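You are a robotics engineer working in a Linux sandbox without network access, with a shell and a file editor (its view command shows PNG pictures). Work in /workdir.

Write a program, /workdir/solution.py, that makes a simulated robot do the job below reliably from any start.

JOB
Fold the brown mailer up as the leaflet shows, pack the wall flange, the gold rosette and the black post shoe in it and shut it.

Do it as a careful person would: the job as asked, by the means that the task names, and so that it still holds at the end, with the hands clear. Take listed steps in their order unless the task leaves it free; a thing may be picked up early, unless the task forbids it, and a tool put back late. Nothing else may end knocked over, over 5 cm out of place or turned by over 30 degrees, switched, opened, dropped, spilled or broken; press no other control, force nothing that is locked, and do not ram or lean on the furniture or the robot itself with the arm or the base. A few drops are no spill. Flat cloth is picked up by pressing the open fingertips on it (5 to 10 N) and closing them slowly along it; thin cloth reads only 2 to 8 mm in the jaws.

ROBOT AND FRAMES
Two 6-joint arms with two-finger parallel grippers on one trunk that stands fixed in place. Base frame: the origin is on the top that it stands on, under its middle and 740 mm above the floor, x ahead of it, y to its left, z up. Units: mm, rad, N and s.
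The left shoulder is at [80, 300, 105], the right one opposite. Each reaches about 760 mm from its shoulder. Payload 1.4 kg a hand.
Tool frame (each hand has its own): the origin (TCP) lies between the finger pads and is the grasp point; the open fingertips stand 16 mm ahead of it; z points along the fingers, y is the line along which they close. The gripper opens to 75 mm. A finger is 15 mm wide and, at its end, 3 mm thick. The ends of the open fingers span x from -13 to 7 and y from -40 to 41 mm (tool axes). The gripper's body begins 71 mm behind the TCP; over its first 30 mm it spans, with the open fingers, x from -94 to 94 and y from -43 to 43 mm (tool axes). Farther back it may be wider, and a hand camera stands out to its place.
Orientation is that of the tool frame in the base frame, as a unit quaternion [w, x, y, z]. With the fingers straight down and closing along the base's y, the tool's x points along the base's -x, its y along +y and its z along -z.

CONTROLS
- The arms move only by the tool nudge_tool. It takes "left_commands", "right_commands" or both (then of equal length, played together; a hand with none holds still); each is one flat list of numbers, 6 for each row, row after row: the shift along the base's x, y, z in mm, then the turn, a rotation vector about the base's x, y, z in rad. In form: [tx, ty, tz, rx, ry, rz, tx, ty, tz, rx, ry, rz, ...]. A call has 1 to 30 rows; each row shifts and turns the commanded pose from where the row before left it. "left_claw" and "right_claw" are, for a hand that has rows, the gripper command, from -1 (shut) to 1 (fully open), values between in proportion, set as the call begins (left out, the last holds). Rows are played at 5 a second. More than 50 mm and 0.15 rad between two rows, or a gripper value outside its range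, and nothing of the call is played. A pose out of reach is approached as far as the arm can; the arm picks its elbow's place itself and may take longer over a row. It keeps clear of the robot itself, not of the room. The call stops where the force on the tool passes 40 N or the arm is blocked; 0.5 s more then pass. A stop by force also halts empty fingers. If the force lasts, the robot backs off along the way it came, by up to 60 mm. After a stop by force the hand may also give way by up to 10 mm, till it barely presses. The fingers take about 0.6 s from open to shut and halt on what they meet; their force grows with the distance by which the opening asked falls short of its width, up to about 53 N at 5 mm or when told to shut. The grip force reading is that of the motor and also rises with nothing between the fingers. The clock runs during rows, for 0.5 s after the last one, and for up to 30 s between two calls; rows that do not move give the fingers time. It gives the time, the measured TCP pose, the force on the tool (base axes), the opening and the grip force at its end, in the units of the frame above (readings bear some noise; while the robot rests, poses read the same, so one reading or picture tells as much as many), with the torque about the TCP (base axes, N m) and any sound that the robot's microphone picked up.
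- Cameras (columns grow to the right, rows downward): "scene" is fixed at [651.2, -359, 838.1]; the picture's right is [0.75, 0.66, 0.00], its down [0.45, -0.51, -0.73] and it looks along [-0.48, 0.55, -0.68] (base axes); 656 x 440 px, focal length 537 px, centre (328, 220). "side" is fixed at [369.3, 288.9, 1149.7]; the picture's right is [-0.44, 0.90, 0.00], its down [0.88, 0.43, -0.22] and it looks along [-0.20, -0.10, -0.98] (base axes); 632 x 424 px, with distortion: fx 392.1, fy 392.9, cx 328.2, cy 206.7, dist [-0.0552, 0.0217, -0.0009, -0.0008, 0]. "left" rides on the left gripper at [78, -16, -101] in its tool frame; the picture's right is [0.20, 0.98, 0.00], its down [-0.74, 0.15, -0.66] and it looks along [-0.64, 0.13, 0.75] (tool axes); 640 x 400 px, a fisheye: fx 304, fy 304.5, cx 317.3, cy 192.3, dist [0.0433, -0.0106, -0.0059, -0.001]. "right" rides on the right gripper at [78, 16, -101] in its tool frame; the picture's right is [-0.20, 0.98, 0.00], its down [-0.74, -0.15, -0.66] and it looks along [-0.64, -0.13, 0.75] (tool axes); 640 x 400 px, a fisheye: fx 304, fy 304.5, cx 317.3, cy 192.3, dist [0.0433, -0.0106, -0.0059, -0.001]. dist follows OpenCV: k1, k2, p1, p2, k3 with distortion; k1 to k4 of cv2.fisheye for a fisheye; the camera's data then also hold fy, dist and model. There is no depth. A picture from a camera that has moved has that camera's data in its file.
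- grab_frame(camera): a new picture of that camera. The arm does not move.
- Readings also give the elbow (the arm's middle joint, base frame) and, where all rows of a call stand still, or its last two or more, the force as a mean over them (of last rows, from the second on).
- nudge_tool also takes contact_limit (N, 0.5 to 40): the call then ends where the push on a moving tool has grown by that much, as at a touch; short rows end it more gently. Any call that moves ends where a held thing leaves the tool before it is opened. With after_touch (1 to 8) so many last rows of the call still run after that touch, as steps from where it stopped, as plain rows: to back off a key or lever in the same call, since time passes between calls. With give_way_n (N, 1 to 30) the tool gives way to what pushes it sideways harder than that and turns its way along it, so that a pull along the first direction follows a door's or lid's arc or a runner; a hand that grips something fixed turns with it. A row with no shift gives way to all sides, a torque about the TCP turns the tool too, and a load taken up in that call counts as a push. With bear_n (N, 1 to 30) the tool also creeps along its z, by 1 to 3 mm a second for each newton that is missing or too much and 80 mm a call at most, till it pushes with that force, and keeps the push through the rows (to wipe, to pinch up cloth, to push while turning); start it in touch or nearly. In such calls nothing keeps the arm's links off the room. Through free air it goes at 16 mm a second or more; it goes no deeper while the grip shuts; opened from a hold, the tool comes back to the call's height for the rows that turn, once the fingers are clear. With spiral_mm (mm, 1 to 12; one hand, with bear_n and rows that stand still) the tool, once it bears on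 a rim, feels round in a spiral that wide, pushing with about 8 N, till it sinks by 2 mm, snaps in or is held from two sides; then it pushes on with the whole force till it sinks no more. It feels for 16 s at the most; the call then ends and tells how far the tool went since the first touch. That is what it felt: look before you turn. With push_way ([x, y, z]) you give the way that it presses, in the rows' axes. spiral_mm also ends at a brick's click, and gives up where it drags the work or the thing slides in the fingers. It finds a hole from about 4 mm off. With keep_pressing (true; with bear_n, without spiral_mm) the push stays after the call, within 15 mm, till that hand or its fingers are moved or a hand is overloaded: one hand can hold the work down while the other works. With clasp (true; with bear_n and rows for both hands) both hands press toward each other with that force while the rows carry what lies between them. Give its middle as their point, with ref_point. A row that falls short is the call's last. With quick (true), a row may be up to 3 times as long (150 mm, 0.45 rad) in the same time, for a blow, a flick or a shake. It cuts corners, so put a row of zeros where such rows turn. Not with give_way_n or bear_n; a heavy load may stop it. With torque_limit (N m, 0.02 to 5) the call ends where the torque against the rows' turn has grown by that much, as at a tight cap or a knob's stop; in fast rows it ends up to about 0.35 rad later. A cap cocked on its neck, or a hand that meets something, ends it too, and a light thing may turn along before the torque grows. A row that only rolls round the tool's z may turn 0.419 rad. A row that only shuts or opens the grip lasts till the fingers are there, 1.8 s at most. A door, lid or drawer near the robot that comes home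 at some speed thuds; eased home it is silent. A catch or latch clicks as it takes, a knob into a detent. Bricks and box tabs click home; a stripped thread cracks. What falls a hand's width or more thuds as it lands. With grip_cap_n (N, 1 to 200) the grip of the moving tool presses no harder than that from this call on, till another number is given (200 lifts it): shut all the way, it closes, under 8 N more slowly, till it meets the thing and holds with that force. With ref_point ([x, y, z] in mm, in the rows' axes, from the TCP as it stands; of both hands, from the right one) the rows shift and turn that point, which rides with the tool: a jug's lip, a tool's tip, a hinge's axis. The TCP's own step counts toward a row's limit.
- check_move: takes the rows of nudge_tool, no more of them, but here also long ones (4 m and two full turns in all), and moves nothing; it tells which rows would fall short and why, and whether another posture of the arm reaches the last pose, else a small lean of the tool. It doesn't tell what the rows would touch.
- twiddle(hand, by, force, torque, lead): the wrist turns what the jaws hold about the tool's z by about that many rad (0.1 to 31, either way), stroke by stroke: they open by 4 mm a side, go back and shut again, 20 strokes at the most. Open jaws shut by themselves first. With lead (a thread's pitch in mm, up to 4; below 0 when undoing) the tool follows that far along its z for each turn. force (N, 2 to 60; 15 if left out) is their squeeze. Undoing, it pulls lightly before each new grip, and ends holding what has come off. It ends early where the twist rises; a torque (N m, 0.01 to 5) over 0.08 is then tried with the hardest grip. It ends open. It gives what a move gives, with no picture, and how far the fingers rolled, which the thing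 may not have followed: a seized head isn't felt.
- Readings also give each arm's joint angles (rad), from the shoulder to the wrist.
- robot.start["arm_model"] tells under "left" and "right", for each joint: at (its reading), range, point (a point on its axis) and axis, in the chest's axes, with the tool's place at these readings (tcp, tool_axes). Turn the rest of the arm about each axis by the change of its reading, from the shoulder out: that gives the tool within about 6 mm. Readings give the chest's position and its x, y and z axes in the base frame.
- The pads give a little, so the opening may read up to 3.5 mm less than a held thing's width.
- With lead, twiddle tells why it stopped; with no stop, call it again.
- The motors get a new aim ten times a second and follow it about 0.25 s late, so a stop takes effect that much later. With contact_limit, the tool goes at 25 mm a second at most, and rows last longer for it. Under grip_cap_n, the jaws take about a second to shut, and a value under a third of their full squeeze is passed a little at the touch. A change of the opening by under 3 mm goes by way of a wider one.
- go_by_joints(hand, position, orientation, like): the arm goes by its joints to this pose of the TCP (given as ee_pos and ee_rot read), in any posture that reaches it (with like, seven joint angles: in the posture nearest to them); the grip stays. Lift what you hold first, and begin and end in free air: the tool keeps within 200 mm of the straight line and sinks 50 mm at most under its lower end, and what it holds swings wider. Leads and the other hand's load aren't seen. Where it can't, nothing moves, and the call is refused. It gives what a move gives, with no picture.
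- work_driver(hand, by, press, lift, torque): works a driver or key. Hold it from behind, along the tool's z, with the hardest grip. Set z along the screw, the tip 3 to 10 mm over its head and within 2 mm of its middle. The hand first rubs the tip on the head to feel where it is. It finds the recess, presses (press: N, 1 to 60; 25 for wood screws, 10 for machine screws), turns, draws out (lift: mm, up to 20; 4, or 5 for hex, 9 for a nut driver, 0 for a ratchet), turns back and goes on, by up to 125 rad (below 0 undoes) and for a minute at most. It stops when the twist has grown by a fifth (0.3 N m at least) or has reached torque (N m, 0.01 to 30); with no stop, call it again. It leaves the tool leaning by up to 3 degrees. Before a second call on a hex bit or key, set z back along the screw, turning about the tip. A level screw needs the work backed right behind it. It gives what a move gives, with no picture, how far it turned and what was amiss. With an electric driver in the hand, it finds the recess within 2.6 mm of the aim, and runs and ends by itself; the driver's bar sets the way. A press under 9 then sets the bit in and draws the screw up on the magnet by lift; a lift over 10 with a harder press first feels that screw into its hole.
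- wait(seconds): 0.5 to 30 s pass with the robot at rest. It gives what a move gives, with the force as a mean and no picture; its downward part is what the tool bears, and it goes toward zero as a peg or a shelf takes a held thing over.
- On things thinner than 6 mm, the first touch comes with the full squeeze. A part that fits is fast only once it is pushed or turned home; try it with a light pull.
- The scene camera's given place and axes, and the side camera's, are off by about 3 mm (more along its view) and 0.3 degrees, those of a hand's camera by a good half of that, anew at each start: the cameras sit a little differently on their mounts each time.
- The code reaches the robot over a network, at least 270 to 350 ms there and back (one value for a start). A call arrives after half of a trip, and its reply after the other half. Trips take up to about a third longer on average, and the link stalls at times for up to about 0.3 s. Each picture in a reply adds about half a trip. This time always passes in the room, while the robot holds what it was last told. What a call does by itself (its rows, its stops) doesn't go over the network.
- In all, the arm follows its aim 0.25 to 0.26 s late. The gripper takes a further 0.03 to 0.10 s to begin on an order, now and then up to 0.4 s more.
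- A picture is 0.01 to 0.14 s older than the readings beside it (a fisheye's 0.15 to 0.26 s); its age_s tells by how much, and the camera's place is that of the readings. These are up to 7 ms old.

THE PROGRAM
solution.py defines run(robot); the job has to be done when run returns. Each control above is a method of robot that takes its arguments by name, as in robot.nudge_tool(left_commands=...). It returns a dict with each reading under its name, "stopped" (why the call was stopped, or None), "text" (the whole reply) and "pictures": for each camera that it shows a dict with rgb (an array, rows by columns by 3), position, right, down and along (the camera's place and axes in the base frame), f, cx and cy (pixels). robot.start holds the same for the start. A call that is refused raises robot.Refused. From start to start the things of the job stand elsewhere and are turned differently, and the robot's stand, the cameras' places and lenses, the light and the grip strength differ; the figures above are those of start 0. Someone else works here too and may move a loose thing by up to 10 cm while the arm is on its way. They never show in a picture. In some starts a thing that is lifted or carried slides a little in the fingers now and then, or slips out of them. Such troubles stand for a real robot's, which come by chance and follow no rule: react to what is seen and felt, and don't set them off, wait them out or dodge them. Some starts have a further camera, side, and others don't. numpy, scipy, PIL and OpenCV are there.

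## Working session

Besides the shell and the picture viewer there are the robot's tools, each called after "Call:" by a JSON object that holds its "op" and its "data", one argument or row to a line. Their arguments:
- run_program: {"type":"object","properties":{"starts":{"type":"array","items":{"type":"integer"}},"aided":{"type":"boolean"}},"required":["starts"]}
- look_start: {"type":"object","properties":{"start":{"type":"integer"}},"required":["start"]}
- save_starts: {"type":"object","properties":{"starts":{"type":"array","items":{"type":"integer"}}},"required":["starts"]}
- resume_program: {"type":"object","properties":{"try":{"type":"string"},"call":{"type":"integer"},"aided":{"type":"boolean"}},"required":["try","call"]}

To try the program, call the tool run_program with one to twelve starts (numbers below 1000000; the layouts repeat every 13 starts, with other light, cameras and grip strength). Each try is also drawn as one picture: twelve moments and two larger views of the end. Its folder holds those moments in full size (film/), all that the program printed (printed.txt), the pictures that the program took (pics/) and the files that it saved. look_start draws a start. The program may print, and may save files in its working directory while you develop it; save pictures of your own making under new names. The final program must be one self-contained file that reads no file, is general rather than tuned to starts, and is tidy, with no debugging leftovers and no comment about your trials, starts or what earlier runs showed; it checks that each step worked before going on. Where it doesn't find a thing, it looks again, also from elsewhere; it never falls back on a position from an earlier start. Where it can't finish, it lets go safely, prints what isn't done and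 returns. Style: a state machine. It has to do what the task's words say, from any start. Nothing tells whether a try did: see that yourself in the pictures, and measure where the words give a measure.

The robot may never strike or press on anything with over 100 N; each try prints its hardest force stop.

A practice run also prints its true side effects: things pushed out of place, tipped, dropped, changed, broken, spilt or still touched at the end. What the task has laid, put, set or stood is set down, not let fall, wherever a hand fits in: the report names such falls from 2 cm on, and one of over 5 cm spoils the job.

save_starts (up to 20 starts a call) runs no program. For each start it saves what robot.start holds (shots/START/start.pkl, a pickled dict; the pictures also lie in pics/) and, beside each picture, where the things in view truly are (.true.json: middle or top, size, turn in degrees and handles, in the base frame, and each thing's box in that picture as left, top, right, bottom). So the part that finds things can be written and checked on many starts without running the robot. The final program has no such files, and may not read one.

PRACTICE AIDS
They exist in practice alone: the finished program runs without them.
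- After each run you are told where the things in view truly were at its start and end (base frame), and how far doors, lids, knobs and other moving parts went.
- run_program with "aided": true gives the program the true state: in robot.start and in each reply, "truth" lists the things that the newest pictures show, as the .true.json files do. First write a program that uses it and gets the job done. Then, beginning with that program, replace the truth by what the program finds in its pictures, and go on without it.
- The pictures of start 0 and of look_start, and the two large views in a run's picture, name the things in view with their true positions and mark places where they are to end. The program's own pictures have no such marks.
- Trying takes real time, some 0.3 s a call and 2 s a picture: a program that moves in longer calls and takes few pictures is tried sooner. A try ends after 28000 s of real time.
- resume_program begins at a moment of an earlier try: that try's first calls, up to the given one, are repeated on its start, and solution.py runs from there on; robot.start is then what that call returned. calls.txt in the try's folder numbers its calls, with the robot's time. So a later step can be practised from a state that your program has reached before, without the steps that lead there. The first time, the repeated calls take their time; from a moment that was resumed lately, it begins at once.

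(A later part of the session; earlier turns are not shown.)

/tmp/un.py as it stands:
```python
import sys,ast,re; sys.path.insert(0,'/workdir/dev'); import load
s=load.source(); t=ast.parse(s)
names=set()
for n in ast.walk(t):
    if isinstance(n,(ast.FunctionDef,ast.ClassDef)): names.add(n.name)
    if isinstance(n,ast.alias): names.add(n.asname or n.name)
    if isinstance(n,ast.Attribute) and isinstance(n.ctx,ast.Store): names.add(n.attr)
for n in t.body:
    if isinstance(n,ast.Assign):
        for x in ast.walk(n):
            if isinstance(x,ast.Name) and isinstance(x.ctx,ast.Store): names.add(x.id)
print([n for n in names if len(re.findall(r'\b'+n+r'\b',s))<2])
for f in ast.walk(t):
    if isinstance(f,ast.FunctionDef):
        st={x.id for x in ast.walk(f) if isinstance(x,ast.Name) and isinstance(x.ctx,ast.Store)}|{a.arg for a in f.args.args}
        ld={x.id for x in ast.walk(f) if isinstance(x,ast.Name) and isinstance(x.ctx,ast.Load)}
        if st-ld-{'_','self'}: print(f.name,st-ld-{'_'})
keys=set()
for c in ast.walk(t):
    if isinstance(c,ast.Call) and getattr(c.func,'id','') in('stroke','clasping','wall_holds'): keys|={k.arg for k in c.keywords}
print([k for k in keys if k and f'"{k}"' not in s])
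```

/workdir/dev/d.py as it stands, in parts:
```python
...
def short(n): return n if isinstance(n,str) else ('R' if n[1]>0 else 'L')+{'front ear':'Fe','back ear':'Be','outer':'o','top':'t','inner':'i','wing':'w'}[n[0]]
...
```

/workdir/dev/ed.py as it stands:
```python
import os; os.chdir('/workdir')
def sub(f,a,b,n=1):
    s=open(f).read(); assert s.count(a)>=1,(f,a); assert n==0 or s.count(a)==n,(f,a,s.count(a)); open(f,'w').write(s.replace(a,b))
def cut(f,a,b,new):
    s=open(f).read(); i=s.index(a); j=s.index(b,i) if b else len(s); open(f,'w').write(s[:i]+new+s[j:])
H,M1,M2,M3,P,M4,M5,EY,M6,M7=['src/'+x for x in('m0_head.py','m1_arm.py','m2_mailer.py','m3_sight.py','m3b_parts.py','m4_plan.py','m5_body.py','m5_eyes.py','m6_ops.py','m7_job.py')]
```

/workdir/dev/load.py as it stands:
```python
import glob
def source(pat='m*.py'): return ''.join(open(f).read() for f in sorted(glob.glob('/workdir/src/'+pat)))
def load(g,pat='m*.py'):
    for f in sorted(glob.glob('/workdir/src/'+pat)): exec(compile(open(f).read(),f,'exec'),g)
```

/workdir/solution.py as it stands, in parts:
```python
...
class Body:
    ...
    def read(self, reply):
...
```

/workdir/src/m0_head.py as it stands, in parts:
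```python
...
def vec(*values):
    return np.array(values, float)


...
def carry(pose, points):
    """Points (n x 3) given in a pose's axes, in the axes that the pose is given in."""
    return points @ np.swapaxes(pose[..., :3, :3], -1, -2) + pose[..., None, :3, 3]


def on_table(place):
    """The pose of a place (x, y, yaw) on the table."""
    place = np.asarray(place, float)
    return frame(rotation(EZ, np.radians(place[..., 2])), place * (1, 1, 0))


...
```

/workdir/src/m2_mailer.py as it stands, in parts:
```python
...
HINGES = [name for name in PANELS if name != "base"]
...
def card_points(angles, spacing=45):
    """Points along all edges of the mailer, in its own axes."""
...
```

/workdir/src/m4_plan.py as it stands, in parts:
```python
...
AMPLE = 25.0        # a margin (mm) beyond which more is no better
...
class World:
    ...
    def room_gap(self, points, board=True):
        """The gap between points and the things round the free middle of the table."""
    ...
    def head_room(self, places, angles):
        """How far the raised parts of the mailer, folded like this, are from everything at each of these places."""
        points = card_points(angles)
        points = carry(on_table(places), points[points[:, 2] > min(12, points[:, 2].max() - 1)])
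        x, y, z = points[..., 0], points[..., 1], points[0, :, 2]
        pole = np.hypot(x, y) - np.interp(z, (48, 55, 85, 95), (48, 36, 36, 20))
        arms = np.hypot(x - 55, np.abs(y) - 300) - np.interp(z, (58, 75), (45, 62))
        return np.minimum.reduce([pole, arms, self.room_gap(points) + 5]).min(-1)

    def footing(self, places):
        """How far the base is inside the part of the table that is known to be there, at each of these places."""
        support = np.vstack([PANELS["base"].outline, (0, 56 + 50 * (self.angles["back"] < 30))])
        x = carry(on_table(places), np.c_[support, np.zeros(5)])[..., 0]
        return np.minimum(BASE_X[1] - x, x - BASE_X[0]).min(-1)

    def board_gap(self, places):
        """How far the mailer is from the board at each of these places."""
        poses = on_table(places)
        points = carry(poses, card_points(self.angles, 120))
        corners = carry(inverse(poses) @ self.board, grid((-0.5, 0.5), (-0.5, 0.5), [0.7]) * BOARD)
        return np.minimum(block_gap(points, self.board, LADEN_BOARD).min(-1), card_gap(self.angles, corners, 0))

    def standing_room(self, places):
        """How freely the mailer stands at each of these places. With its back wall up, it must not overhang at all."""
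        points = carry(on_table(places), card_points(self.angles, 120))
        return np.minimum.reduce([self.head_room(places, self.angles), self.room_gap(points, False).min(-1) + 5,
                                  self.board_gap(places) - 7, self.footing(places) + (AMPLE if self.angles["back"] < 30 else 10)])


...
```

```bash
cd /workdir; cat > /tmp/t3.py <<'E'
import sys; sys.path.insert(0,'/workdir/dev')
from d import *
import re,glob
K={short(n):n for n in HINGES}
best={}
for f in sorted(glob.glob('/workdir/runs/08[1268]_start*/log.txt')):
    lay=int(f.split('start')[1].split('/')[0])%13; out=[]
    for l in open(f):
        if l.startswith('##') and 'SIDE_WALLS' in l: break
        m=re.match(r'  = (\d+) t\d+ \w+ \((-?\d+),(-?\d+),(-?\d+)\)',l)
        if m:
            place=vec(*map(float,m.groups()[1:])); A=dict.fromkeys(HINGES,0.)
            for k,v in re.findall(r' (\w+)=(-?\d+)',l): A[K[k]]=float(v)
            P=card_points(A,20); P=P[P[:,2]>12]
            if len(P):
                W=carry(on_table(place),P); D=np.hypot(W[:,0]-55,np.abs(W[:,1])-300); i=D.argmin(); out.append((round(D[i]),int(W[i,2]),int(m[1])))
    print(lay,f.split('/')[3],sorted(out)[:4])
E
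./R /tmp/t3.py | sort -n | cut -c1-120
```

```text
0 081_start1300 [(118, 20, 76), (127, 17, 402), (127, 26, 384), (128, 21, 330)]
0 082_start14300 [(118, 20, 77), (126, 15, 437), (126, 17, 419), (126, 22, 206)]
0 086_start15600 [(119, 20, 76), (123, 15, 417), (126, 18, 399), (141, 14, 60)]
1 081_start2601 [(121, 22, 524), (126, 23, 506), (128, 25, 479), (129, 20, 452)]
1 082_start14301 [(119, 13, 445), (122, 17, 426), (147, 20, 173), (148, 21, 247)]
1 086_start15601 [(121, 13, 447), (125, 14, 429), (133, 51, 287), (135, 51, 246)]
2 081_start3902 [(128, 20, 367), (128, 22, 392), (128, 23, 419), (129, 22, 437)]
2 082_start14302 [(130, 13, 414), (131, 19, 368), (131, 20, 395), (133, 15, 343)]
2 086_start15602 [(123, 18, 406), (124, 17, 338), (124, 20, 363), (124, 20, 388)]
3 081_start5203 [(100, 19, 436), (116, 21, 392), (116, 21, 417), (117, 22, 364)]
3 082_start14303 [(124, 12, 428), (127, 13, 356), (130, 18, 410), (131, 18, 383)]
3 086_start15603 [(119, 15, 428), (121, 13, 409), (137, 51, 212), (137, 51, 230)]
4 081_start6504 [(124, 21, 362), (125, 29, 382), (132, 14, 464), (132, 71, 482)]
4 082_start14304 [(121, 12, 427), (122, 13, 408), (134, 51, 180), (135, 52, 161)]
5 081_start7805 [(129, 22, 448), (138, 26, 377), (139, 21, 293), (140, 29, 430)]
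5 082_start14305 [(125, 13, 433), (131, 19, 410), (132, 13, 356), (132, 19, 383)]
5 086_start15605 [(126, 13, 416), (129, 20, 398), (130, 14, 345), (131, 19, 370)]
6 081_start9106 [(129, 19, 339), (129, 22, 411), (129, 23, 392), (130, 22, 365)]
6 082_start14306 [(124, 17, 408), (137, 51, 154), (137, 53, 120), (139, 51, 137)]
6 086_start15606 [(120, 13, 405), (123, 13, 425), (143, 21, 269), (147, 21, 248)]
7 081_start10407 [(130, 26, 376), (131, 19, 422), (131, 25, 349), (131, 27, 403)]
7 082_start14307 [(97, 19, 478), (99, 72, 495), (119, 13, 131), (129, 15, 395)]
7 086_start15607 [(84, 15, 247), (86, 16, 181), (86, 18, 194), (87, 17, 229)]
7 088_start16907 []
8 082_start14308 [(18, 54, 539), (49, 23, 554), (60, 49, 419), (70, 20, 177)]
8 086_start15608 [(44, 37, 317), (47, 37, 330), (47, 44, 360), (52, 43, 345)]
8 088_start16908 [(50, 36, 312), (53, 19, 245), (53, 20, 254), (53, 43, 295)]
9 081_start13009 [(122, 22, 393), (126, 23, 350), (126, 23, 375), (128, 21, 323)]
9 082_start14309 [(121, 14, 408), (123, 19, 390), (144, 51, 198), (144, 51, 234)]
9 086_start15609 [(121, 14, 447), (125, 23, 422), (149, 21, 273), (154, 21, 214)]
10 081_start26010 [(126, 17, 445), (127, 18, 372), (127, 18, 399), (127, 18, 426)]
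10 086_start15610 [(123, 19, 93), (127, 15, 430), (129, 15, 411), (139, 68, 110)]
11 081_start39011 [(68, 21, 160), (68, 22, 141), (69, 23, 123), (81, 25, 186)]
11 082_start14311 [(83, 71, 487), (85, 71, 469), (86, 14, 124), (123, 13, 138)]
11 086_start15611 [(99, 72, 457), (101, 19, 475), (131, 23, 286), (133, 20, 144)]
11 088_start16911 [(80, 72, 488), (81, 72, 473), (90, 20, 140), (114, 15, 123)]
11 088_start18211 [(62, 49, 385), (71, 49, 369), (71, 49, 373), (73, 49, 355)]
12 081_start52012 [(57, 20, 159), (61, 21, 185), (63, 20, 176), (66, 21, 127)]
12 082_start14312 [(100, 17, 484), (100, 17, 504), (121, 15, 128), (134, 15, 399)]
12 086_start15612 [(114, 71, 442), (114, 71, 452), (114, 72, 384), (116, 19, 413)]
```

```bash
cd /workdir; cat > dev/e1.py <<'E'
from ed import *
sub(M4,'arms = np.hypot(x - 55, np.abs(y) - 300) - np.interp(z, (58, 75), (45, 62))','arms = np.hypot(x - 55, np.abs(y) - 300) - 74')
sub(M4,'''        return np.minimum.reduce([self.head_room(places, self.angles), self.room_gap(points, False).min(-1) + 5,
                                  self.board_gap(places) - 7, self.footing(places) + (AMPLE if self.angles["back"] < 30 else 10)])
''','''        footing = self.footing(places) + (AMPLE if self.angles["back"] < 30 else 10)
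        return np.minimum.reduce([self.head_room(places, self.angles), self.room_gap(points, False).min(-1) + 5,
                                  self.board_gap(places) - 7, footing])
''')
E
python3 dev/e1.py; export TO=EARS; (timeout 300 ./R dev/fake.py 8 7 > /tmp/f8.txt 2>&1 &  timeout 300 ./R dev/fake.py 11 12 > /tmp/f11.txt 2>&1; wait); cat /tmp/f8.txt /tmp/f11.txt
```

```text
8 [ 136.  109. -100.] | | push_b:r29 | | | priseRBe:l27 priseLBe:l21 creaseLBe:l17 l>(190,76,-148) prisefront:r23 l>(190,76,-160) creasefront:l17 creasefront:r17 creaseLBe:l19 l>(172,109,-136) creaseRBe:r12 creaseRBe:l19 | l>(136,175,-124) raise_RBe:l11 | r>(225,0,-90) |    calls 187 sim 470s cpu 67s
7 [ 115. -113.  -91.] | | | priseLBe:r27 creaseLBe:l15 l>(169,-80,-139) prisefront:r27 creasefront:l15 creasefront:r11 l>(133,-14,-91) priseRBe:l27 creaseLBe:r19 creaseRBe:r19 creaseRBe:l19 | raise_RBe:r14 | l>(225,0,-90) |    calls 163 sim 421s cpu 64s
11 [140.  79. -74.] | | push_b:r29 | | | priseRBe:l27 creaseRBe:r15 r>(158,145,-38) prisefront:l27 r>(140,178,-14) l>(194,46,46) creasefront:r21 r>(230,112,82) creasefront:l21 l>(122,13,-86) creaseRBe:l19 priseLBe:r18 creaseLBe:l17 creaseLBe:r19 | raise_LBe:l14 | r>(225,0,-90) |    calls 202 sim 507s cpu 79s
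12 [132. -75. -97.] | | | priseLBe:r27 priseRBe:r19 creaseLBe:l17 l>(168,-75,-133) prisefront:r27 creasefront:l15 l>(186,-75,-145) creasefront:r20 l>(114,-9,-85) creaseLBe:r19 creaseRBe:r17 creaseRBe:l19 | raise_RBe:r14 | l>(225,0,-90) |    calls 172 sim 434s cpu 69s
```

```bash
cd /workdir; ./B && python3 -c "import ast;ast.parse(open('solution.py').read())" && python3 /tmp/un.py; awk 'length>128' solution.py; rm -rf bak/090; cp -r src bak/090; cp solution.py bak/090/solution.py; df -h /workdir | tail -1
```

```text
  2795  17482 139623 /workdir/solution.py
['board_back', 'lid_flaps', 'inspect', '__post_init__', 'make_room', 'side_walls', 'back_wall']
['penalty']
/dev/vda        252G   17G   65G  21% /
```

Call:
{"op": "run_program", "data": {
  "starts": [19500,19501,19502,19503,19505,19506,19507,19508,19509,19510,19511,19512]
}}

```text
start 19500: the program ran to its end; ended at 346 s after 154 calls; force stops 0; side effects: none; picture: runs/090_start19500/film.png
truly, at the start (base frame, mm): brown mailer middle [130.0, 130.0, 2.0], turned 99.0 degrees; wall flange middle [129.0, 461.0, 24.0], turned 5.0 degrees; brown mailer inside top [126.0, 130.0, 3.0], turned 99.0 degrees; gold rosette middle [122.0, 546.0, 24.0], turned 5.0 degrees; black post shoe middle [115.0, 631.0, 23.0], turned 5.0 degrees; brown mailer right front ear middle [200.0, 264.0, 2.0], turned to -0.0 degrees (shut 90.0, open 0.0); brown mailer front wall middle [221.0, 145.0, 2.0], turned to 0.0 degrees (shut 90.0, open 0.0); brown mailer right outer wall middle [108.0, 262.0, 2.0], turned to -0.0 degrees (shut 90.0, open 0.0); brown mailer right wall top middle [102.0, 301.0, 2.0], turned to 0.0 degrees (shut 90.0, open 0.0); brown mailer right inner wall middle [96.0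, 339.0, 2.0], turned to 0.0 degrees (shut 90.0, open 0.0); brown mailer left front ear middle [239.0, 27.0, 2.0], turned to -0.0 degrees (shut 90.0, open 0.0); brown mailer left inner wall middle [165.0, -78.0, 2.0], turned to 0.0 degrees (shut 90.0, open 0.0); brown mailer left wall top middle [159.0, -40.0, 2.0], turned to 0.0 degrees (shut 90.0, open 0.0); order board middle [122.0, 546.0, 8.0], turned 5.0 degrees; brown mailer right back ear middle [21.0, 234.0, 2.0], turned to 0.0 degrees (shut 90.0, open 0.0); brown mailer left outer wall middle [152.0, -2.0, 2.0], turned to -0.0 degrees (shut 90.0, open 0.0)
truly, at the end (base frame, mm): brown mailer middle [131.0, 134.0, 2.0], turned 100.0 degrees; wall flange middle [129.0, 461.0, 24.0], turned 5.0 degrees; brown mailer inside top [127.0, 133.0, 3.0], turned 100.0 degrees; gold rosette middle [122.0, 546.0, 24.0], turned 5.0 degrees; black post shoe middle [115.0, 631.0, 23.0], turned 5.0 degrees; brown mailer right front ear middle [190.0, 266.0, 25.0], turned to -0.0 degrees (shut 90.0, open 0.0); order board middle [122.0, 546.0, 8.0], turned 5.0 degrees; brown mailer right inner wall middle [94.0, 342.0, 2.0], turned to -0.0 degrees (shut 90.0, open 0.0); brown mailer right wall top middle [101.0, 304.0, 2.0], turned to -0.0 degrees (shut 90.0, open 0.0); brown mailer right outer wall middle [108.0, 266.0, 2.0], turned to 0.0 degrees (shut 90.0, open 0.0); brown mailer front wall middle [211.0, 148.0, 26.0], turned to 44.1 degrees (shut 90.0, open 0.0); brown mailer right back ear middle [21.0, 236.0, 2.0], turned to 0.2 degrees (shut 90.0, open 0.0); brown mailer left inner wall middle [167.0, -74.0, 2.0], turned to -0.1 degrees (shut 90.0, open 0.0); brown mailer left front ear middle [231.0, 29.0,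 25.0], turned to 0.0 degrees (shut 90.0, open 0.0); brown mailer back wall middle [40.0, 118.0, 2.0], turned to -0.0 degrees (shut 90.0, open 0.0)
truly, parts that move: brown mailer right front ear turns from 90 (shut) to 0 (open) degrees: -0 at the start, -0 to -0 on the way, -0 at the end; brown mailer front wall turns from 90 (shut) to 0 (open) degrees: 0 at the start, 0 to 81.5 on the way, 44.1 at the end; brown mailer right outer wall turns from 90 (shut) to 0 (open) degrees: -0 at the start, -0 to 0.2 on the way, 0 at the end; brown mailer right wall top turns from 90 (shut) to 0 (open) degrees: 0 at the start, 0 to 0 on the way, -0 at the end; brown mailer right inner wall turns from 90 (shut) to 0 (open) degrees: 0 at the start, 0 to 0 on the way, -0 at the end; brown mailer left front ear turns from 90 (shut) to 0 (open) degrees: -0 at the start, -0 to -0 on the way, 0 at the end; brown mailer left inner wall turns from 90 (shut) to 0 (open) degrees: 0 at the start, -0.1 to 0 on the way, -0.1 at the end; brown mailer left wall top turns from 90 (shut) to 0 (open) degrees: 0 at the start, -0.1 to 0 on the way, -0.1 at the end
   67 s  prise up the front wall
  109 s  prise up the front wall
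  152 s  prise up the front wall
  180 s  setback in folding up the front wall and the back ears: the fingertip missed the flap's edge
  206 s  setback in folding up the front wall and the back ears: there is no way to fold the front wall
  215 s  setback in folding up the front wall and the back ears: there is no way to fold the front wall
  224 s  setback in folding up the front wall and the back ears: there is no way to fold the front wall
  234 s  setback in folding up the front wall and the back ears: there is no way to fold the front wall
  244 s  setback in folding up the front wall and the back ears: there is no way to fold the front wall
  255 s  setback in folding up the front wall and the back ears: there is no way to fold the front wall
  266 s  setback in folding up the front wall and the back ears: there is no way to fold the front wall
  277 s  setback in folding up the front wall and the back ears: there is no way to fold the front wall
  288 s  setback in folding up the front wall and the back ears: there is no way to fold the front wall
  298 s  setback in folding up the front wall and the back ears: there is no way to fold the front wall
  308 s  setback in folding up the front wall and the back ears: there is no way to fold the front wall
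  317 s  setback in folding up the front wall and the back ears: there is no way to fold the front wall
  328 s  setback in folding up the front wall and the back ears: there is no way to fold the front wall
  338 s  setback in folding up the front wall and the back ears: there is no way to fold the front wall
Stopped: too much went wrong in folding up the front wall and the back ears. Not done: folding up the front wall and the back ears; raising the back wall; sliding the mailer to where both hands reach it; folding in the front ears; rolling in the side walls; packing the parts; folding the tuck flap and the wings; seeing to it that the board is in its place; bringing the wings in; shutting the lid; checking that the mailer stays shut

start 19501: the program ran to its end; ended at 1764 s after 828 calls; force stops 1, the hardest at 40 N; side effects: none; picture: runs/090_start19501/film.png
truly, at the start (base frame, mm): brown mailer middle [143.0, 98.0, 2.0], turned 81.0 degrees; wall flange middle [67.0, 484.0, 24.0], turned 4.0 degrees; brown mailer inside top [139.0, 99.0, 3.0], turned 81.0 degrees; gold rosette middle [61.0, 569.0, 24.0], turned 4.0 degrees; black post shoe middle [55.0, 654.0, 23.0], turned 4.0 degrees; brown mailer right front ear middle [251.0, 203.0, 2.0], turned to -0.0 degrees (shut 90.0, open 0.0); brown mailer right inner wall middle [175.0, 307.0, 2.0], turned to 0.0 degrees (shut 90.0, open 0.0); brown mailer right wall top middle [169.0, 269.0, 2.0], turned to 0.0 degrees (shut 90.0, open 0.0); brown mailer right outer wall middle [163.0, 230.0, 2.0], turned to -0.0 degrees (shut 90.0, open 0.0); brown mailer front wall middle [233.0, 84.0, 2.0], turned to 0.0 degrees (shut 90.0, open 0.0); brown mailer left front ear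 middle [214.0, -34.0, 2.0], turned to -0.0 degrees (shut 90.0, open 0.0); brown mailer right back ear middle [71.0, 230.0, 2.0], turned to 0.0 degrees (shut 90.0, open 0.0); brown mailer left inner wall middle [111.0, -111.0, 2.0], turned to 0.0 degrees (shut 90.0, open 0.0); brown mailer left wall top middle [117.0, -73.0, 2.0], turned to 0.0 degrees (shut 90.0, open 0.0); brown mailer left outer wall middle [123.0, -34.0, 2.0], turned to -0.0 degrees (shut 90.0, open 0.0); brown mailer back wall middle [52.0, 112.0, 2.0], turned to -0.0 degrees (shut 90.0, open 0.0)
truly, at the end (base frame, mm): order board middle [61.0, 569.0, 8.0], turned 4.0 degrees; brown mailer right wall top middle [210.0, -98.0, 73.0], turned to 84.1 degrees (shut 90.0, open 0.0); brown mailer left wall top middle [217.0, 92.0, 73.0], turned to 86.9 degrees (shut 90.0, open 0.0); brown mailer right outer wall middle [209.0, -101.0, 37.0], turned to 89.6 degrees (shut 90.0, open 0.0); brown mailer left outer wall middle [218.0, 96.0, 37.0], turned to 89.7 degrees (shut 90.0, open 0.0); brown mailer right inner wall middle [210.0, -94.0, 38.0], turned to 95.3 degrees (shut 90.0, open 0.0); brown mailer right lid wing middle [212.0, -90.0, 44.0], turned to 89.2 degrees (shut 90.0, open 0.0); brown mailer left inner wall middle [217.0, 89.0, 38.0], turned to 93.5 degrees (shut 90.0, open 0.0); brown mailer left lid wing middle [219.0, 85.0, 44.0], turned to 88.2 degrees (shut 90.0, open 0.0); brown mailer left front ear middle [185.0, 94.0, 37.0], turned to 89.5 degrees (shut 90.0, open 0.0); brown mailer right front ear middle [177.0, -97.0, 37.0], turned to 89.5 degrees (shut 90.0, open 0.0)
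truly, parts that move: brown mailer right front ear turns from 90 (shut) to 0 (open) degrees: -0 at the start, -45.7 to 150.3 on the way, 89.5 at the end; brown mailer right inner wall turns from 90 (shut) to 0 (open) degrees: 0 at the start, -0.1 to 107.8 on the way, 95.3 at the end; brown mailer right wall top turns from 90 (shut) to 0 (open) degrees: 0 at the start, -0.7 to 89.5 on the way, 84.1 at the end; brown mailer right outer wall turns from 90 (shut) to 0 (open) degrees: -0 at the start, -0.7 to 90.4 on the way, 89.6 at the end; brown mailer front wall turns from 90 (shut) to 0 (open) degrees: 0 at the start, 0 to 153.1 on the way, 87.3 at the end; brown mailer left front ear turns from 90 (shut) to 0 (open) degrees: -0 at the start, -45.6 to 150.2 on the way, 89.5 at the end; brown mailer right back ear turns from 90 (shut) to 0 (open) degrees: 0 at the start, 0 to 152.9 on the way, 89.5 at the end; brown mailer left inner wall turns from 90 (shut) to 0 (open) degrees: 0 at the start, 0 to 109.7 on the way, 93.5 at the end
   66 s  prise up the front wall
  114 s  fold the front wall
  153 s  slide the mailer
  194 s  fold the front wall
  243 s  slide the mailer
  281 s  prise up the back ear
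  330 s  prise up the back ear
  378 s  fold the back ear
  416 s  fold the back ear
  455 s  fold the back ear
  504 s  fold the back ear
  553 s  raise the back wall
  620 s  slide the mailer
  654 s  fold in a front ear
  706 s  fold in a front ear
  758 s  prise up the side flap
  799 s  fold in a front ear
  852 s  fold in a front ear
  899 s  prise up the side flap
  940 s  roll in a side wall
 1035 s  setback in rolling in the side walls: the tabs did not click home
 1055 s  roll in a side wall
 1121 s  roll in a side wall
 1185 s  pack the wall flange
 1234 s  pack the gold rosette
 1277 s  pack the black post shoe
 1319 s  fold the tuck flap
 1384 s  fold the wing
 1448 s  fold the wing
 1516 s  overbend a wing
 1563 s  overbend a wing
 1617 s  bring the wings in
 1659 s  tuck the flap in
The mailer is folded, packed and shut.

start 19502: the program ran to its end; ended at 1688 s after 812 calls; force stops 2, the hardest at 45 N; side effects: none; picture: runs/090_start19502/film.png
truly, at the start (base frame, mm): brown mailer middle [150.0, 129.0, 2.0], turned 65.0 degrees; wall flange middle [201.0, 671.0, 24.0], turned 158.0 degrees; brown mailer inside top [146.0, 130.0, 3.0], turned 65.0 degrees; gold rosette middle [169.0, 593.0, 24.0], turned 158.0 degrees; black post shoe middle [137.0, 514.0, 23.0], turned 158.0 degrees; brown mailer right front ear middle [282.0, 200.0, 2.0], turned to -0.0 degrees (shut 90.0, open 0.0); brown mailer right inner wall middle [238.0, 321.0, 2.0], turned to 0.0 degrees (shut 90.0, open 0.0); brown mailer right wall top middle [222.0, 286.0, 2.0], turned to 0.0 degrees (shut 90.0, open 0.0); brown mailer right outer wall middle [206.0, 250.0, 2.0], turned to -0.0 degrees (shut 90.0, open 0.0); brown mailer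 front wall middle [233.0, 90.0, 2.0], turned to 0.0 degrees (shut 90.0, open 0.0); brown mailer right back ear middle [117.0, 276.0, 2.0], turned to 0.0 degrees (shut 90.0, open 0.0); brown mailer left front ear middle [182.0, -18.0, 2.0], turned to -0.0 degrees (shut 90.0, open 0.0); brown mailer back wall middle [66.0, 167.0, 2.0], turned to -0.0 degrees (shut 90.0, open 0.0); brown mailer right lid wing middle [31.0, 307.0, 2.0], turned to 0.0 degrees (shut 90.0, open 0.0); order board middle [169.0, 593.0, 8.0], turned 158.0 degrees; brown mailer left inner wall middle [62.0, -63.0, 2.0], turned to 0.0 degrees (shut 90.0, open 0.0)
truly, at the end (base frame, mm): order board middle [169.0, 593.0, 8.0], turned 158.0 degrees; brown mailer right wall top middle [202.0, -106.0, 73.0], turned to 85.8 degrees (shut 90.0, open 0.0); brown mailer right outer wall middle [201.0, -109.0, 37.0], turned to 89.6 degrees (shut 90.0, open 0.0); brown mailer right lid wing middle [207.0, -99.0, 44.0], turned to 89.2 degrees (shut 90.0, open 0.0); brown mailer right inner wall middle [202.0, -102.0, 38.0], turned to 93.6 degrees (shut 90.0, open 0.0); brown mailer left wall top middle [227.0, 83.0, 73.0], turned to 87.4 degrees (shut 90.0, open 0.0); brown mailer left outer wall middle [228.0, 86.0, 37.0], turned to 89.6 degrees (shut 90.0, open 0.0); brown mailer right front ear middle [168.0, -101.0, 37.0], turned to 89.5 degrees (shut 90.0, open 0.0); brown mailer left inner wall middle [227.0, 80.0, 38.0], turned to 92.6 degrees (shut 90.0, open 0.0); brown mailer left lid wing middle [231.0, 75.0, 44.0], turned to 88.5 degrees (shut 90.0, open 0.0); brown mailer left front ear middle [194.0, 88.0, 37.0], turned to 89.5 degrees (shut 90.0, open 0.0); brown mailer back wall middle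 [271.0, -19.0, 37.0], turned to 88.7 degrees (shut 90.0, open 0.0); brown mailer lid middle [218.0, -12.0, 70.0], turned to 93.7 degrees (shut 90.0, open 0.0)
truly, parts that move: brown mailer right front ear turns from 90 (shut) to 0 (open) degrees: -0 at the start, -43.4 to 149.5 on the way, 89.5 at the end; brown mailer right inner wall turns from 90 (shut) to 0 (open) degrees: 0 at the start, -0.2 to 109.7 on the way, 93.6 at the end; brown mailer right wall top turns from 90 (shut) to 0 (open) degrees: 0 at the start, -0.8 to 98.5 on the way, 85.8 at the end; brown mailer right outer wall turns from 90 (shut) to 0 (open) degrees: -0 at the start, -2.3 to 90.4 on the way, 89.6 at the end; brown mailer front wall turns from 90 (shut) to 0 (open) degrees: 0 at the start, 0 to 152.4 on the way, 86 at the end; brown mailer right back ear turns from 90 (shut) to 0 (open) degrees: 0 at the start, 0 to 152.1 on the way, 89.5 at the end; brown mailer left front ear turns from 90 (shut) to 0 (open) degrees: -0 at the start, -43.4 to 149 on the way, 89.5 at the end; brown mailer back wall turns from 90 (shut) to 0 (open) degrees: -0 at the start, -0.4 to 92.4 on the way, 88.7 at the end
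   65 s  prise up the front wall
  114 s  fold the front wall
  150 s  slide the mailer
  188 s  fold the front wall
  242 s  slide the mailer
  278 s  prise up the back ear
  321 s  prise up the back ear
  381 s  fold the back ear
  417 s  fold the back ear
  464 s  fold the back ear
  498 s  fold the back ear
  546 s  raise the back wall
  618 s  slide the mailer
  649 s  fold in a front ear
  696 s  fold in a front ear
  743 s  prise up the side flap
  782 s  fold in a front ear
  837 s  fold in a front ear
  885 s  prise up the side flap
  927 s  roll in a side wall
 1044 s  roll in a side wall
 1122 s  pack the wall flange
 1168 s  pack the gold rosette
 1207 s  pack the black post shoe
 1246 s  fold the tuck flap
 1310 s  fold the wing
 1376 s  fold the wing
 1444 s  overbend a wing
 1491 s  overbend a wing
 1546 s  bring the wings in
 1589 s  tuck the flap in
The mailer is folded, packed and shut.

start 19503: the program ran to its end; ended at 1624 s after 785 calls; force stops 0; side effects: none; picture: runs/090_start19503/film.png
truly, at the start (base frame, mm): brown mailer middle [183.0, 190.0, 2.0], turned 95.0 degrees; wall flange middle [3.0, 491.0, 24.0], turned -4.0 degrees; brown mailer inside top [179.0, 190.0, 3.0], turned 95.0 degrees; gold rosette middle [9.0, 576.0, 24.0], turned -4.0 degrees; black post shoe middle [15.0, 661.0, 23.0], turned -4.0 degrees; brown mailer right front ear middle [263.0, 317.0, 2.0], turned to -0.0 degrees (shut 90.0, open 0.0); brown mailer front wall middle [274.0, 198.0, 2.0], turned to 0.0 degrees (shut 90.0, open 0.0); brown mailer right outer wall middle [172.0, 324.0, 2.0], turned to -0.0 degrees (shut 90.0, open 0.0); brown mailer right wall top middle [169.0, 362.0, 2.0], turned to 0.0 degrees (shut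 90.0, open 0.0); brown mailer left front ear middle [283.0, 78.0, 2.0], turned to -0.0 degrees (shut 90.0, open 0.0); brown mailer right inner wall middle [166.0, 400.0, 2.0], turned to 0.0 degrees (shut 90.0, open 0.0); brown mailer left outer wall middle [194.0, 56.0, 2.0], turned to -0.0 degrees (shut 90.0, open 0.0); brown mailer right back ear middle [83.0, 302.0, 2.0], turned to 0.0 degrees (shut 90.0, open 0.0); brown mailer back wall middle [91.0, 182.0, 2.0], turned to -0.0 degrees (shut 90.0, open 0.0); brown mailer left inner wall middle [200.0, -20.0, 2.0], turned to 0.0 degrees (shut 90.0, open 0.0); brown mailer left wall top middle [197.0, 18.0, 2.0], turned to 0.0 degrees (shut 90.0, open 0.0)
truly, at the end (base frame, mm): brown mailer right wall top middle [199.0, -140.0, 73.0], turned to 83.5 degrees (shut 90.0, open 0.0); brown mailer right outer wall middle [199.0, -143.0, 37.0], turned to 89.6 degrees (shut 90.0, open 0.0); brown mailer right lid wing middle [206.0, -133.0, 44.0], turned to 89.2 degrees (shut 90.0, open 0.0); brown mailer right inner wall middle [200.0, -136.0, 38.0], turned to 95.9 degrees (shut 90.0, open 0.0); brown mailer right front ear middle [166.0, -135.0, 37.0], turned to 89.5 degrees (shut 90.0, open 0.0); order board middle [9.0, 576.0, 8.0], turned -4.0 degrees; brown mailer back wall middle [270.0, -54.0, 37.0], turned to 87.8 degrees (shut 90.0, open 0.0); brown mailer left wall top middle [226.0, 49.0, 73.0], turned to 85.5 degrees (shut 90.0, open 0.0); brown mailer lid middle [217.0, -46.0, 70.0], turned to 94.6 degrees (shut 90.0, open 0.0); brown mailer left outer wall middle [227.0, 52.0, 37.0], turned to 89.6 degrees (shut 90.0, open 0.0); brown mailer left inner wall middle [226.0, 46.0, 38.0], turned to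 94.9 degrees (shut 90.0, open 0.0); brown mailer left lid wing middle [231.0, 41.0, 44.0], turned to 88.2 degrees (shut 90.0, open 0.0); brown mailer left front ear middle [193.0, 54.0, 37.0], turned to 89.5 degrees (shut 90.0, open 0.0); brown mailer tuck flap middle [161.0, -38.0, 36.0], turned to 84.7 degrees (shut 90.0, open 0.0); brown mailer front wall middle [155.0, -37.0, 37.0], turned to 86.7 degrees (shut 90.0, open 0.0)
truly, parts that move: brown mailer right front ear turns from 90 (shut) to 0 (open) degrees: -0 at the start, -48.5 to 149.2 on the way, 89.5 at the end; brown mailer front wall turns from 90 (shut) to 0 (open) degrees: 0 at the start, 0 to 153.8 on the way, 86.7 at the end; brown mailer right outer wall turns from 90 (shut) to 0 (open) degrees: -0 at the start, -1.9 to 90.4 on the way, 89.6 at the end; brown mailer right wall top turns from 90 (shut) to 0 (open) degrees: 0 at the start, -0.7 to 89.1 on the way, 83.5 at the end; brown mailer left front ear turns from 90 (shut) to 0 (open) degrees: -0 at the start, -48.5 to 150.2 on the way, 89.5 at the end; brown mailer right inner wall turns from 90 (shut) to 0 (open) degrees: 0 at the start, 0 to 109.9 on the way, 95.9 at the end; brown mailer left outer wall turns from 90 (shut) to 0 (open) degrees: -0 at the start, -0.9 to 90.3 on the way, 89.6 at the end; brown mailer right back ear turns from 90 (shut) to 0 (open) degrees: 0 at the start, 0 to 152.5 on the way, 89.5 at the end
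   74 s  prise up the front wall
  116 s  fold the front wall
  153 s  slide the mailer
  189 s  fold the front wall
  226 s  slide the mailer
  264 s  prise up the back ear
  310 s  fold the back ear
  349 s  slide the mailer
  389 s  prise up the back ear
  433 s  fold the back ear
  468 s  fold the back ear
  512 s  raise the back wall
  582 s  slide the mailer
  610 s  fold in a front ear
  660 s  fold in a front ear
  708 s  prise up the side flap
  743 s  fold in a front ear
  793 s  fold in a front ear
  841 s  prise up the side flap
  881 s  roll in a side wall
  958 s  roll in a side wall
 1023 s  pack the wall flange
 1070 s  pack the gold rosette
 1107 s  pack the black post shoe
 1149 s  fold the tuck flap
 1207 s  slide the mailer
 1244 s  fold the wing
 1301 s  slide the mailer
 1332 s  fold the wing
 1390 s  overbend a wing
 1432 s  overbend a wing
 1483 s  bring the wings in
 1527 s  tuck the flap in
The mailer is folded, packed and shut.

start 19505: the program ran to its end; ended at 1738 s after 819 calls; force stops 4, the hardest at 43 N; side effects: none; picture: runs/090_start19505/film.png
truly, at the start (base frame, mm): brown mailer middle [152.0, 105.0, 2.0], turned 64.0 degrees; wall flange middle [35.0, 606.0, 24.0], turned -129.0 degrees; brown mailer inside top [149.0, 106.0, 3.0], turned 64.0 degrees; gold rosette middle [101.0, 552.0, 24.0], turned -129.0 degrees; black post shoe middle [167.0, 498.0, 23.0], turned -129.0 degrees; brown mailer right inner wall middle [245.0, 294.0, 2.0], turned to 0.0 degrees (shut 90.0, open 0.0); brown mailer right front ear middle [287.0, 173.0, 2.0], turned to -0.0 degrees (shut 90.0, open 0.0); brown mailer right wall top middle [228.0, 260.0, 2.0], turned to 0.0 degrees (shut 90.0, open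 0.0); brown mailer right outer wall middle [211.0, 225.0, 2.0], turned to -0.0 degrees (shut 90.0, open 0.0); brown mailer right back ear middle [124.0, 252.0, 2.0], turned to 0.0 degrees (shut 90.0, open 0.0); brown mailer front wall middle [235.0, 64.0, 2.0], turned to 0.0 degrees (shut 90.0, open 0.0); brown mailer left front ear middle [181.0, -43.0, 2.0], turned to -0.0 degrees (shut 90.0, open 0.0); brown mailer right lid wing middle [39.0, 286.0, 2.0], turned to 0.0 degrees (shut 90.0, open 0.0); brown mailer back wall middle [70.0, 145.0, 2.0], turned to -0.0 degrees (shut 90.0, open 0.0); order board middle [101.0, 552.0, 8.0], turned -129.0 degrees; brown mailer left inner wall middle [60.0, -85.0, 2.0], turned to 0.0 degrees (shut 90.0, open 0.0)
truly, at the end (base frame, mm): order board middle [101.0, 552.0, 8.0], turned -129.0 degrees; brown mailer left wall top middle [242.0, 100.0, 73.0], turned to 84.2 degrees (shut 90.0, open 0.0); brown mailer left outer wall middle [242.0, 103.0, 37.0], turned to 89.6 degrees (shut 90.0, open 0.0); brown mailer left inner wall middle [242.0, 96.0, 38.0], turned to 95.2 degrees (shut 90.0, open 0.0); brown mailer left lid wing middle [250.0, 92.0, 44.0], turned to 89.2 degrees (shut 90.0, open 0.0); brown mailer right wall top middle [235.0, -90.0, 73.0], turned to 88.4 degrees (shut 90.0, open 0.0); brown mailer right outer wall middle [235.0, -94.0, 37.0], turned to 89.6 degrees (shut 90.0, open 0.0); brown mailer right inner wall middle [235.0, -87.0, 38.0], turned to 92.0 degrees (shut 90.0, open 0.0); brown mailer right front ear middle [202.0, -89.0, 37.0], turned to 89.5 degrees (shut 90.0, open 0.0); brown mailer lid middle [245.0, 5.0, 70.0], turned to 96.5 degrees (shut 90.0, open 0.0); brown mailer back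 wall middle [297.0, 3.0, 37.0], turned to 85.9 degrees (shut 90.0, open 0.0)
truly, parts that move: brown mailer right inner wall turns from 90 (shut) to 0 (open) degrees: 0 at the start, -0.5 to 108.1 on the way, 92 at the end; brown mailer right front ear turns from 90 (shut) to 0 (open) degrees: -0 at the start, -47.7 to 149.8 on the way, 89.5 at the end; brown mailer right wall top turns from 90 (shut) to 0 (open) degrees: 0 at the start, -0.8 to 89.8 on the way, 88.4 at the end; brown mailer right outer wall turns from 90 (shut) to 0 (open) degrees: -0 at the start, -1 to 90.4 on the way, 89.6 at the end; brown mailer right back ear turns from 90 (shut) to 0 (open) degrees: 0 at the start, 0 to 152.1 on the way, 89.5 at the end; brown mailer front wall turns from 90 (shut) to 0 (open) degrees: 0 at the start, 0 to 153.5 on the way, 86.6 at the end; brown mailer left front ear turns from 90 (shut) to 0 (open) degrees: -0 at the start, -47.7 to 149.1 on the way, 89.5 at the end; brown mailer right lid wing turns from 90 (shut) to 0 (open) degrees: 0 at the start, 0 to 110.8 on the way, 88.2 at the end
   69 s  prise up the front wall
  111 s  fold the front wall
  150 s  slide the mailer
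  196 s  fold the front wall
  236 s  slide the mailer
  272 s  prise up the back ear
  316 s  fold the back ear
  356 s  fold the back ear
  406 s  prise up the back ear
  453 s  fold the back ear
  492 s  fold the back ear
  539 s  raise the back wall
  604 s  slide the mailer
  615 s  setback in sliding the mailer to where both hands reach it: the arm was stopped on its way
  622 s  slide the mailer
  653 s  fold in a front ear
  708 s  fold in a front ear
  757 s  prise up the side flap
  794 s  fold in a front ear
  845 s  fold in a front ear
  894 s  prise up the side flap
  936 s  roll in a side wall
 1048 s  roll in a side wall
 1117 s  slide the mailer
 1149 s  pack the wall flange
 1195 s  pack the gold rosette
 1238 s  pack the black post shoe
 1282 s  fold the tuck flap
 1352 s  fold the wing
 1416 s  fold the wing
 1484 s  overbend a wing
 1538 s  overbend a wing
 1588 s  bring the wings in
 1630 s  tuck the flap in
The mailer is folded, packed and shut.

start 19506: the program ran to its end; ended at 1702 s after 792 calls; force stops 1, the hardest at 40 N; side effects: none; picture: runs/090_start19506/film.png
truly, at the start (base frame, mm): brown mailer middle [136.0, 138.0, 2.0], turned 83.0 degrees; wall flange middle [20.0, 682.0, 24.0], turned -149.0 degrees; brown mailer inside top [132.0, 138.0, 3.0], turned 83.0 degrees; gold rosette middle [63.0, 609.0, 24.0], turned -149.0 degrees; black post shoe middle [106.0, 536.0, 23.0], turned -149.0 degrees; brown mailer right front ear middle [240.0, 246.0, 2.0], turned to -0.0 degrees (shut 90.0, open 0.0); brown mailer front wall middle [227.0, 127.0, 2.0], turned to 0.0 degrees (shut 90.0, open 0.0); brown mailer right wall top middle [157.0, 309.0, 2.0], turned to 0.0 degrees (shut 90.0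, open 0.0); brown mailer right inner wall middle [161.0, 347.0, 2.0], turned to 0.0 degrees (shut 90.0, open 0.0); brown mailer right outer wall middle [152.0, 271.0, 2.0], turned to -0.0 degrees (shut 90.0, open 0.0); brown mailer right back ear middle [60.0, 268.0, 2.0], turned to 0.0 degrees (shut 90.0, open 0.0); brown mailer left front ear middle [212.0, 8.0, 2.0], turned to -0.0 degrees (shut 90.0, open 0.0); brown mailer left inner wall middle [111.0, -72.0, 2.0], turned to 0.0 degrees (shut 90.0, open 0.0); brown mailer back wall middle [45.0, 149.0, 2.0], turned to -0.0 degrees (shut 90.0, open 0.0); brown mailer left wall top middle [115.0, -34.0, 2.0], turned to 0.0 degrees (shut 90.0, open 0.0); brown mailer left outer wall middle [120.0, 5.0, 2.0], turned to -0.0 degrees (shut 90.0, open 0.0)
truly, at the end (base frame, mm): order board middle [63.0, 609.0, 8.0], turned -149.0 degrees; brown mailer right wall top middle [208.0, -107.0, 73.0], turned to 84.6 degrees (shut 90.0, open 0.0); brown mailer right outer wall middle [207.0, -111.0, 37.0], turned to 89.6 degrees (shut 90.0, open 0.0); brown mailer left wall top middle [228.0, 82.0, 73.0], turned to 85.6 degrees (shut 90.0, open 0.0); brown mailer right inner wall middle [208.0, -103.0, 38.0], turned to 94.8 degrees (shut 90.0, open 0.0); brown mailer left outer wall middle [229.0, 85.0, 37.0], turned to 89.6 degrees (shut 90.0, open 0.0); brown mailer left inner wall middle [228.0, 78.0, 38.0], turned to 93.8 degrees (shut 90.0, open 0.0); brown mailer left lid wing middle [233.0, 74.0, 44.0], turned to 89.2 degrees (shut 90.0, open 0.0); brown mailer left front ear middle [196.0, 86.0, 37.0], turned to 89.5 degrees (shut 90.0, open 0.0); brown mailer right front ear middle [175.0, -104.0, 37.0],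 turned to 89.5 degrees (shut 90.0, open 0.0); brown mailer back wall middle [275.0, -19.0, 37.0], turned to 87.8 degrees (shut 90.0, open 0.0); brown mailer lid middle [222.0, -13.0, 70.0], turned to 94.6 degrees (shut 90.0, open 0.0)
truly, parts that move: brown mailer right front ear turns from 90 (shut) to 0 (open) degrees: -0 at the start, -49.8 to 149.3 on the way, 89.5 at the end; brown mailer front wall turns from 90 (shut) to 0 (open) degrees: 0 at the start, 0 to 154.1 on the way, 87.6 at the end; brown mailer right wall top turns from 90 (shut) to 0 (open) degrees: 0 at the start, -0.8 to 89.2 on the way, 84.6 at the end; brown mailer right inner wall turns from 90 (shut) to 0 (open) degrees: 0 at the start, 0 to 107.1 on the way, 94.8 at the end; brown mailer right outer wall turns from 90 (shut) to 0 (open) degrees: -0 at the start, -0.7 to 90.4 on the way, 89.6 at the end; brown mailer right back ear turns from 90 (shut) to 0 (open) degrees: 0 at the start, 0 to 152.9 on the way, 89.5 at the end; brown mailer left front ear turns from 90 (shut) to 0 (open) degrees: -0 at the start, -49.8 to 149.9 on the way, 89.5 at the end; brown mailer left inner wall turns from 90 (shut) to 0 (open) degrees: 0 at the start, 0 to 110.1 on the way, 93.8 at the end
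   64 s  prise up the front wall
  114 s  fold the front wall
  153 s  slide the mailer
  192 s  fold the front wall
  230 s  slide the mailer
  265 s  prise up the back ear
  308 s  fold the back ear
  348 s  prise up the back ear
  393 s  fold the back ear
  442 s  fold the back ear
  476 s  fold the back ear
  524 s  raise the back wall
  597 s  slide the mailer
  625 s  fold in a front ear
  676 s  fold in a front ear
  727 s  fold in a front ear
  782 s  fold in a front ear
  844 s  prise up the side flap
  886 s  prise up the side flap
  926 s  roll in a side wall
 1021 s  roll in a side wall
 1088 s  slide the mailer
 1118 s  pack the wall flange
 1169 s  pack the gold rosette
 1214 s  pack the black post shoe
 1259 s  fold the tuck flap
 1324 s  fold the wing
 1390 s  fold the wing
 1459 s  overbend a wing
 1503 s  overbend a wing
 1556 s  bring the wings in
 1601 s  tuck the flap in
The mailer is folded, packed and shut.

start 19507: the program ran to its end; ended at 1633 s after 814 calls; force stops 0; side effects: none; picture: runs/090_start19507/film.png
truly, at the start (base frame, mm): brown mailer middle [115.0, -113.0, 2.0], turned -91.0 degrees; wall flange middle [179.0, -419.0, 24.0], turned -167.0 degrees; brown mailer inside top [119.0, -113.0, 3.0], turned -91.0 degrees; gold rosette middle [199.0, -502.0, 24.0], turned -167.0 degrees; black post shoe middle [218.0, -584.0, 23.0], turned -167.0 degrees; brown mailer right lid wing middle [295.0, -230.0, 2.0], turned to 0.0 degrees (shut 90.0, open 0.0); brown mailer tuck flap middle [384.0, -118.0, 2.0], turned to -0.0 degrees (shut 90.0, open 0.0); leaflet middle [532.0, -117.0, 133.0], turned -90.0 degrees; brown mailer right back ear middle [203.0, -235.0, 2.0], turned to 0.0 degrees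 (shut 90.0, open 0.0); brown mailer lid middle [297.0, -116.0, 2.0], turned to -0.0 degrees (shut 90.0, open 0.0); brown mailer back wall middle [207.0, -114.0, 2.0], turned to -0.0 degrees (shut 90.0, open 0.0); order board middle [199.0, -502.0, 8.0], turned -167.0 degrees; brown mailer right wall top middle [111.0, -285.0, 2.0], turned to 0.0 degrees (shut 90.0, open 0.0); brown mailer right inner wall middle [111.0, -324.0, 2.0], turned to 0.0 degrees (shut 90.0, open 0.0); brown mailer right outer wall middle [112.0, -247.0, 2.0], turned to -0.0 degrees (shut 90.0, open 0.0); brown mailer left lid wing middle [299.0, -3.0, 2.0], turned to 0.0 degrees (shut 90.0, open 0.0)
truly, at the end (base frame, mm): order board middle [199.0, -502.0, 8.0], turned -167.0 degrees; brown mailer right wall top middle [188.0, -131.0, 73.0], turned to 81.9 degrees (shut 90.0, open 0.0); brown mailer right outer wall middle [188.0, -134.0, 37.0], turned to 89.7 degrees (shut 90.0, open 0.0); brown mailer right inner wall middle [188.0, -127.0, 39.0], turned to 97.5 degrees (shut 90.0, open 0.0); brown mailer right front ear middle [155.0, -129.0, 37.0], turned to 89.5 degrees (shut 90.0, open 0.0); leaflet middle [532.0, -117.0, 133.0], turned -90.0 degrees; brown mailer left wall top middle [198.0, 59.0, 73.0], turned to 86.6 degrees (shut 90.0, open 0.0); brown mailer back wall middle [249.0, -39.0, 37.0], turned to 91.1 degrees (shut 90.0, open 0.0); brown mailer left outer wall middle [198.0, 63.0, 37.0], turned to 89.7 degrees (shut 90.0, open 0.0); brown mailer lid middle [193.0, -36.0, 70.0], turned to 91.3 degrees (shut 90.0, open 0.0); brown mailer left inner wall middle [198.0, 56.0, 38.0], turned to 93.6 degrees (shut 90.0, open 0.0); brown mailer left lid wing middle [199.0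, 52.0, 44.0], turned to 88.3 degrees (shut 90.0, open 0.0); brown mailer left front ear middle [164.0, 61.0, 37.0], turned to 89.5 degrees (shut 90.0, open 0.0)
truly, parts that move: brown mailer right lid wing turns from 90 (shut) to 0 (open) degrees: 0 at the start, 0 to 109 on the way, 89.2 at the end; brown mailer tuck flap turns from 90 (shut) to 0 (open) degrees: -0 at the start, -0.4 to 116.8 on the way, 88.2 at the end; brown mailer right back ear turns from 90 (shut) to 0 (open) degrees: 0 at the start, 0 to 152.5 on the way, 89.5 at the end; brown mailer lid turns from 90 (shut) to 0 (open) degrees: -0 at the start, -8.2 to 91.4 on the way, 91.3 at the end; brown mailer back wall turns from 90 (shut) to 0 (open) degrees: -0 at the start, -0.7 to 92.4 on the way, 91.1 at the end; brown mailer right wall top turns from 90 (shut) to 0 (open) degrees: 0 at the start, -1.6 to 88.4 on the way, 81.9 at the end; brown mailer right inner wall turns from 90 (shut) to 0 (open) degrees: 0 at the start, -0.1 to 138.1 on the way, 97.5 at the end; brown mailer right outer wall turns from 90 (shut) to 0 (open) degrees: -0 at the start, -3.7 to 90.4 on the way, 89.7 at the end
   62 s  prise up the back ear
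  100 s  fold the back ear
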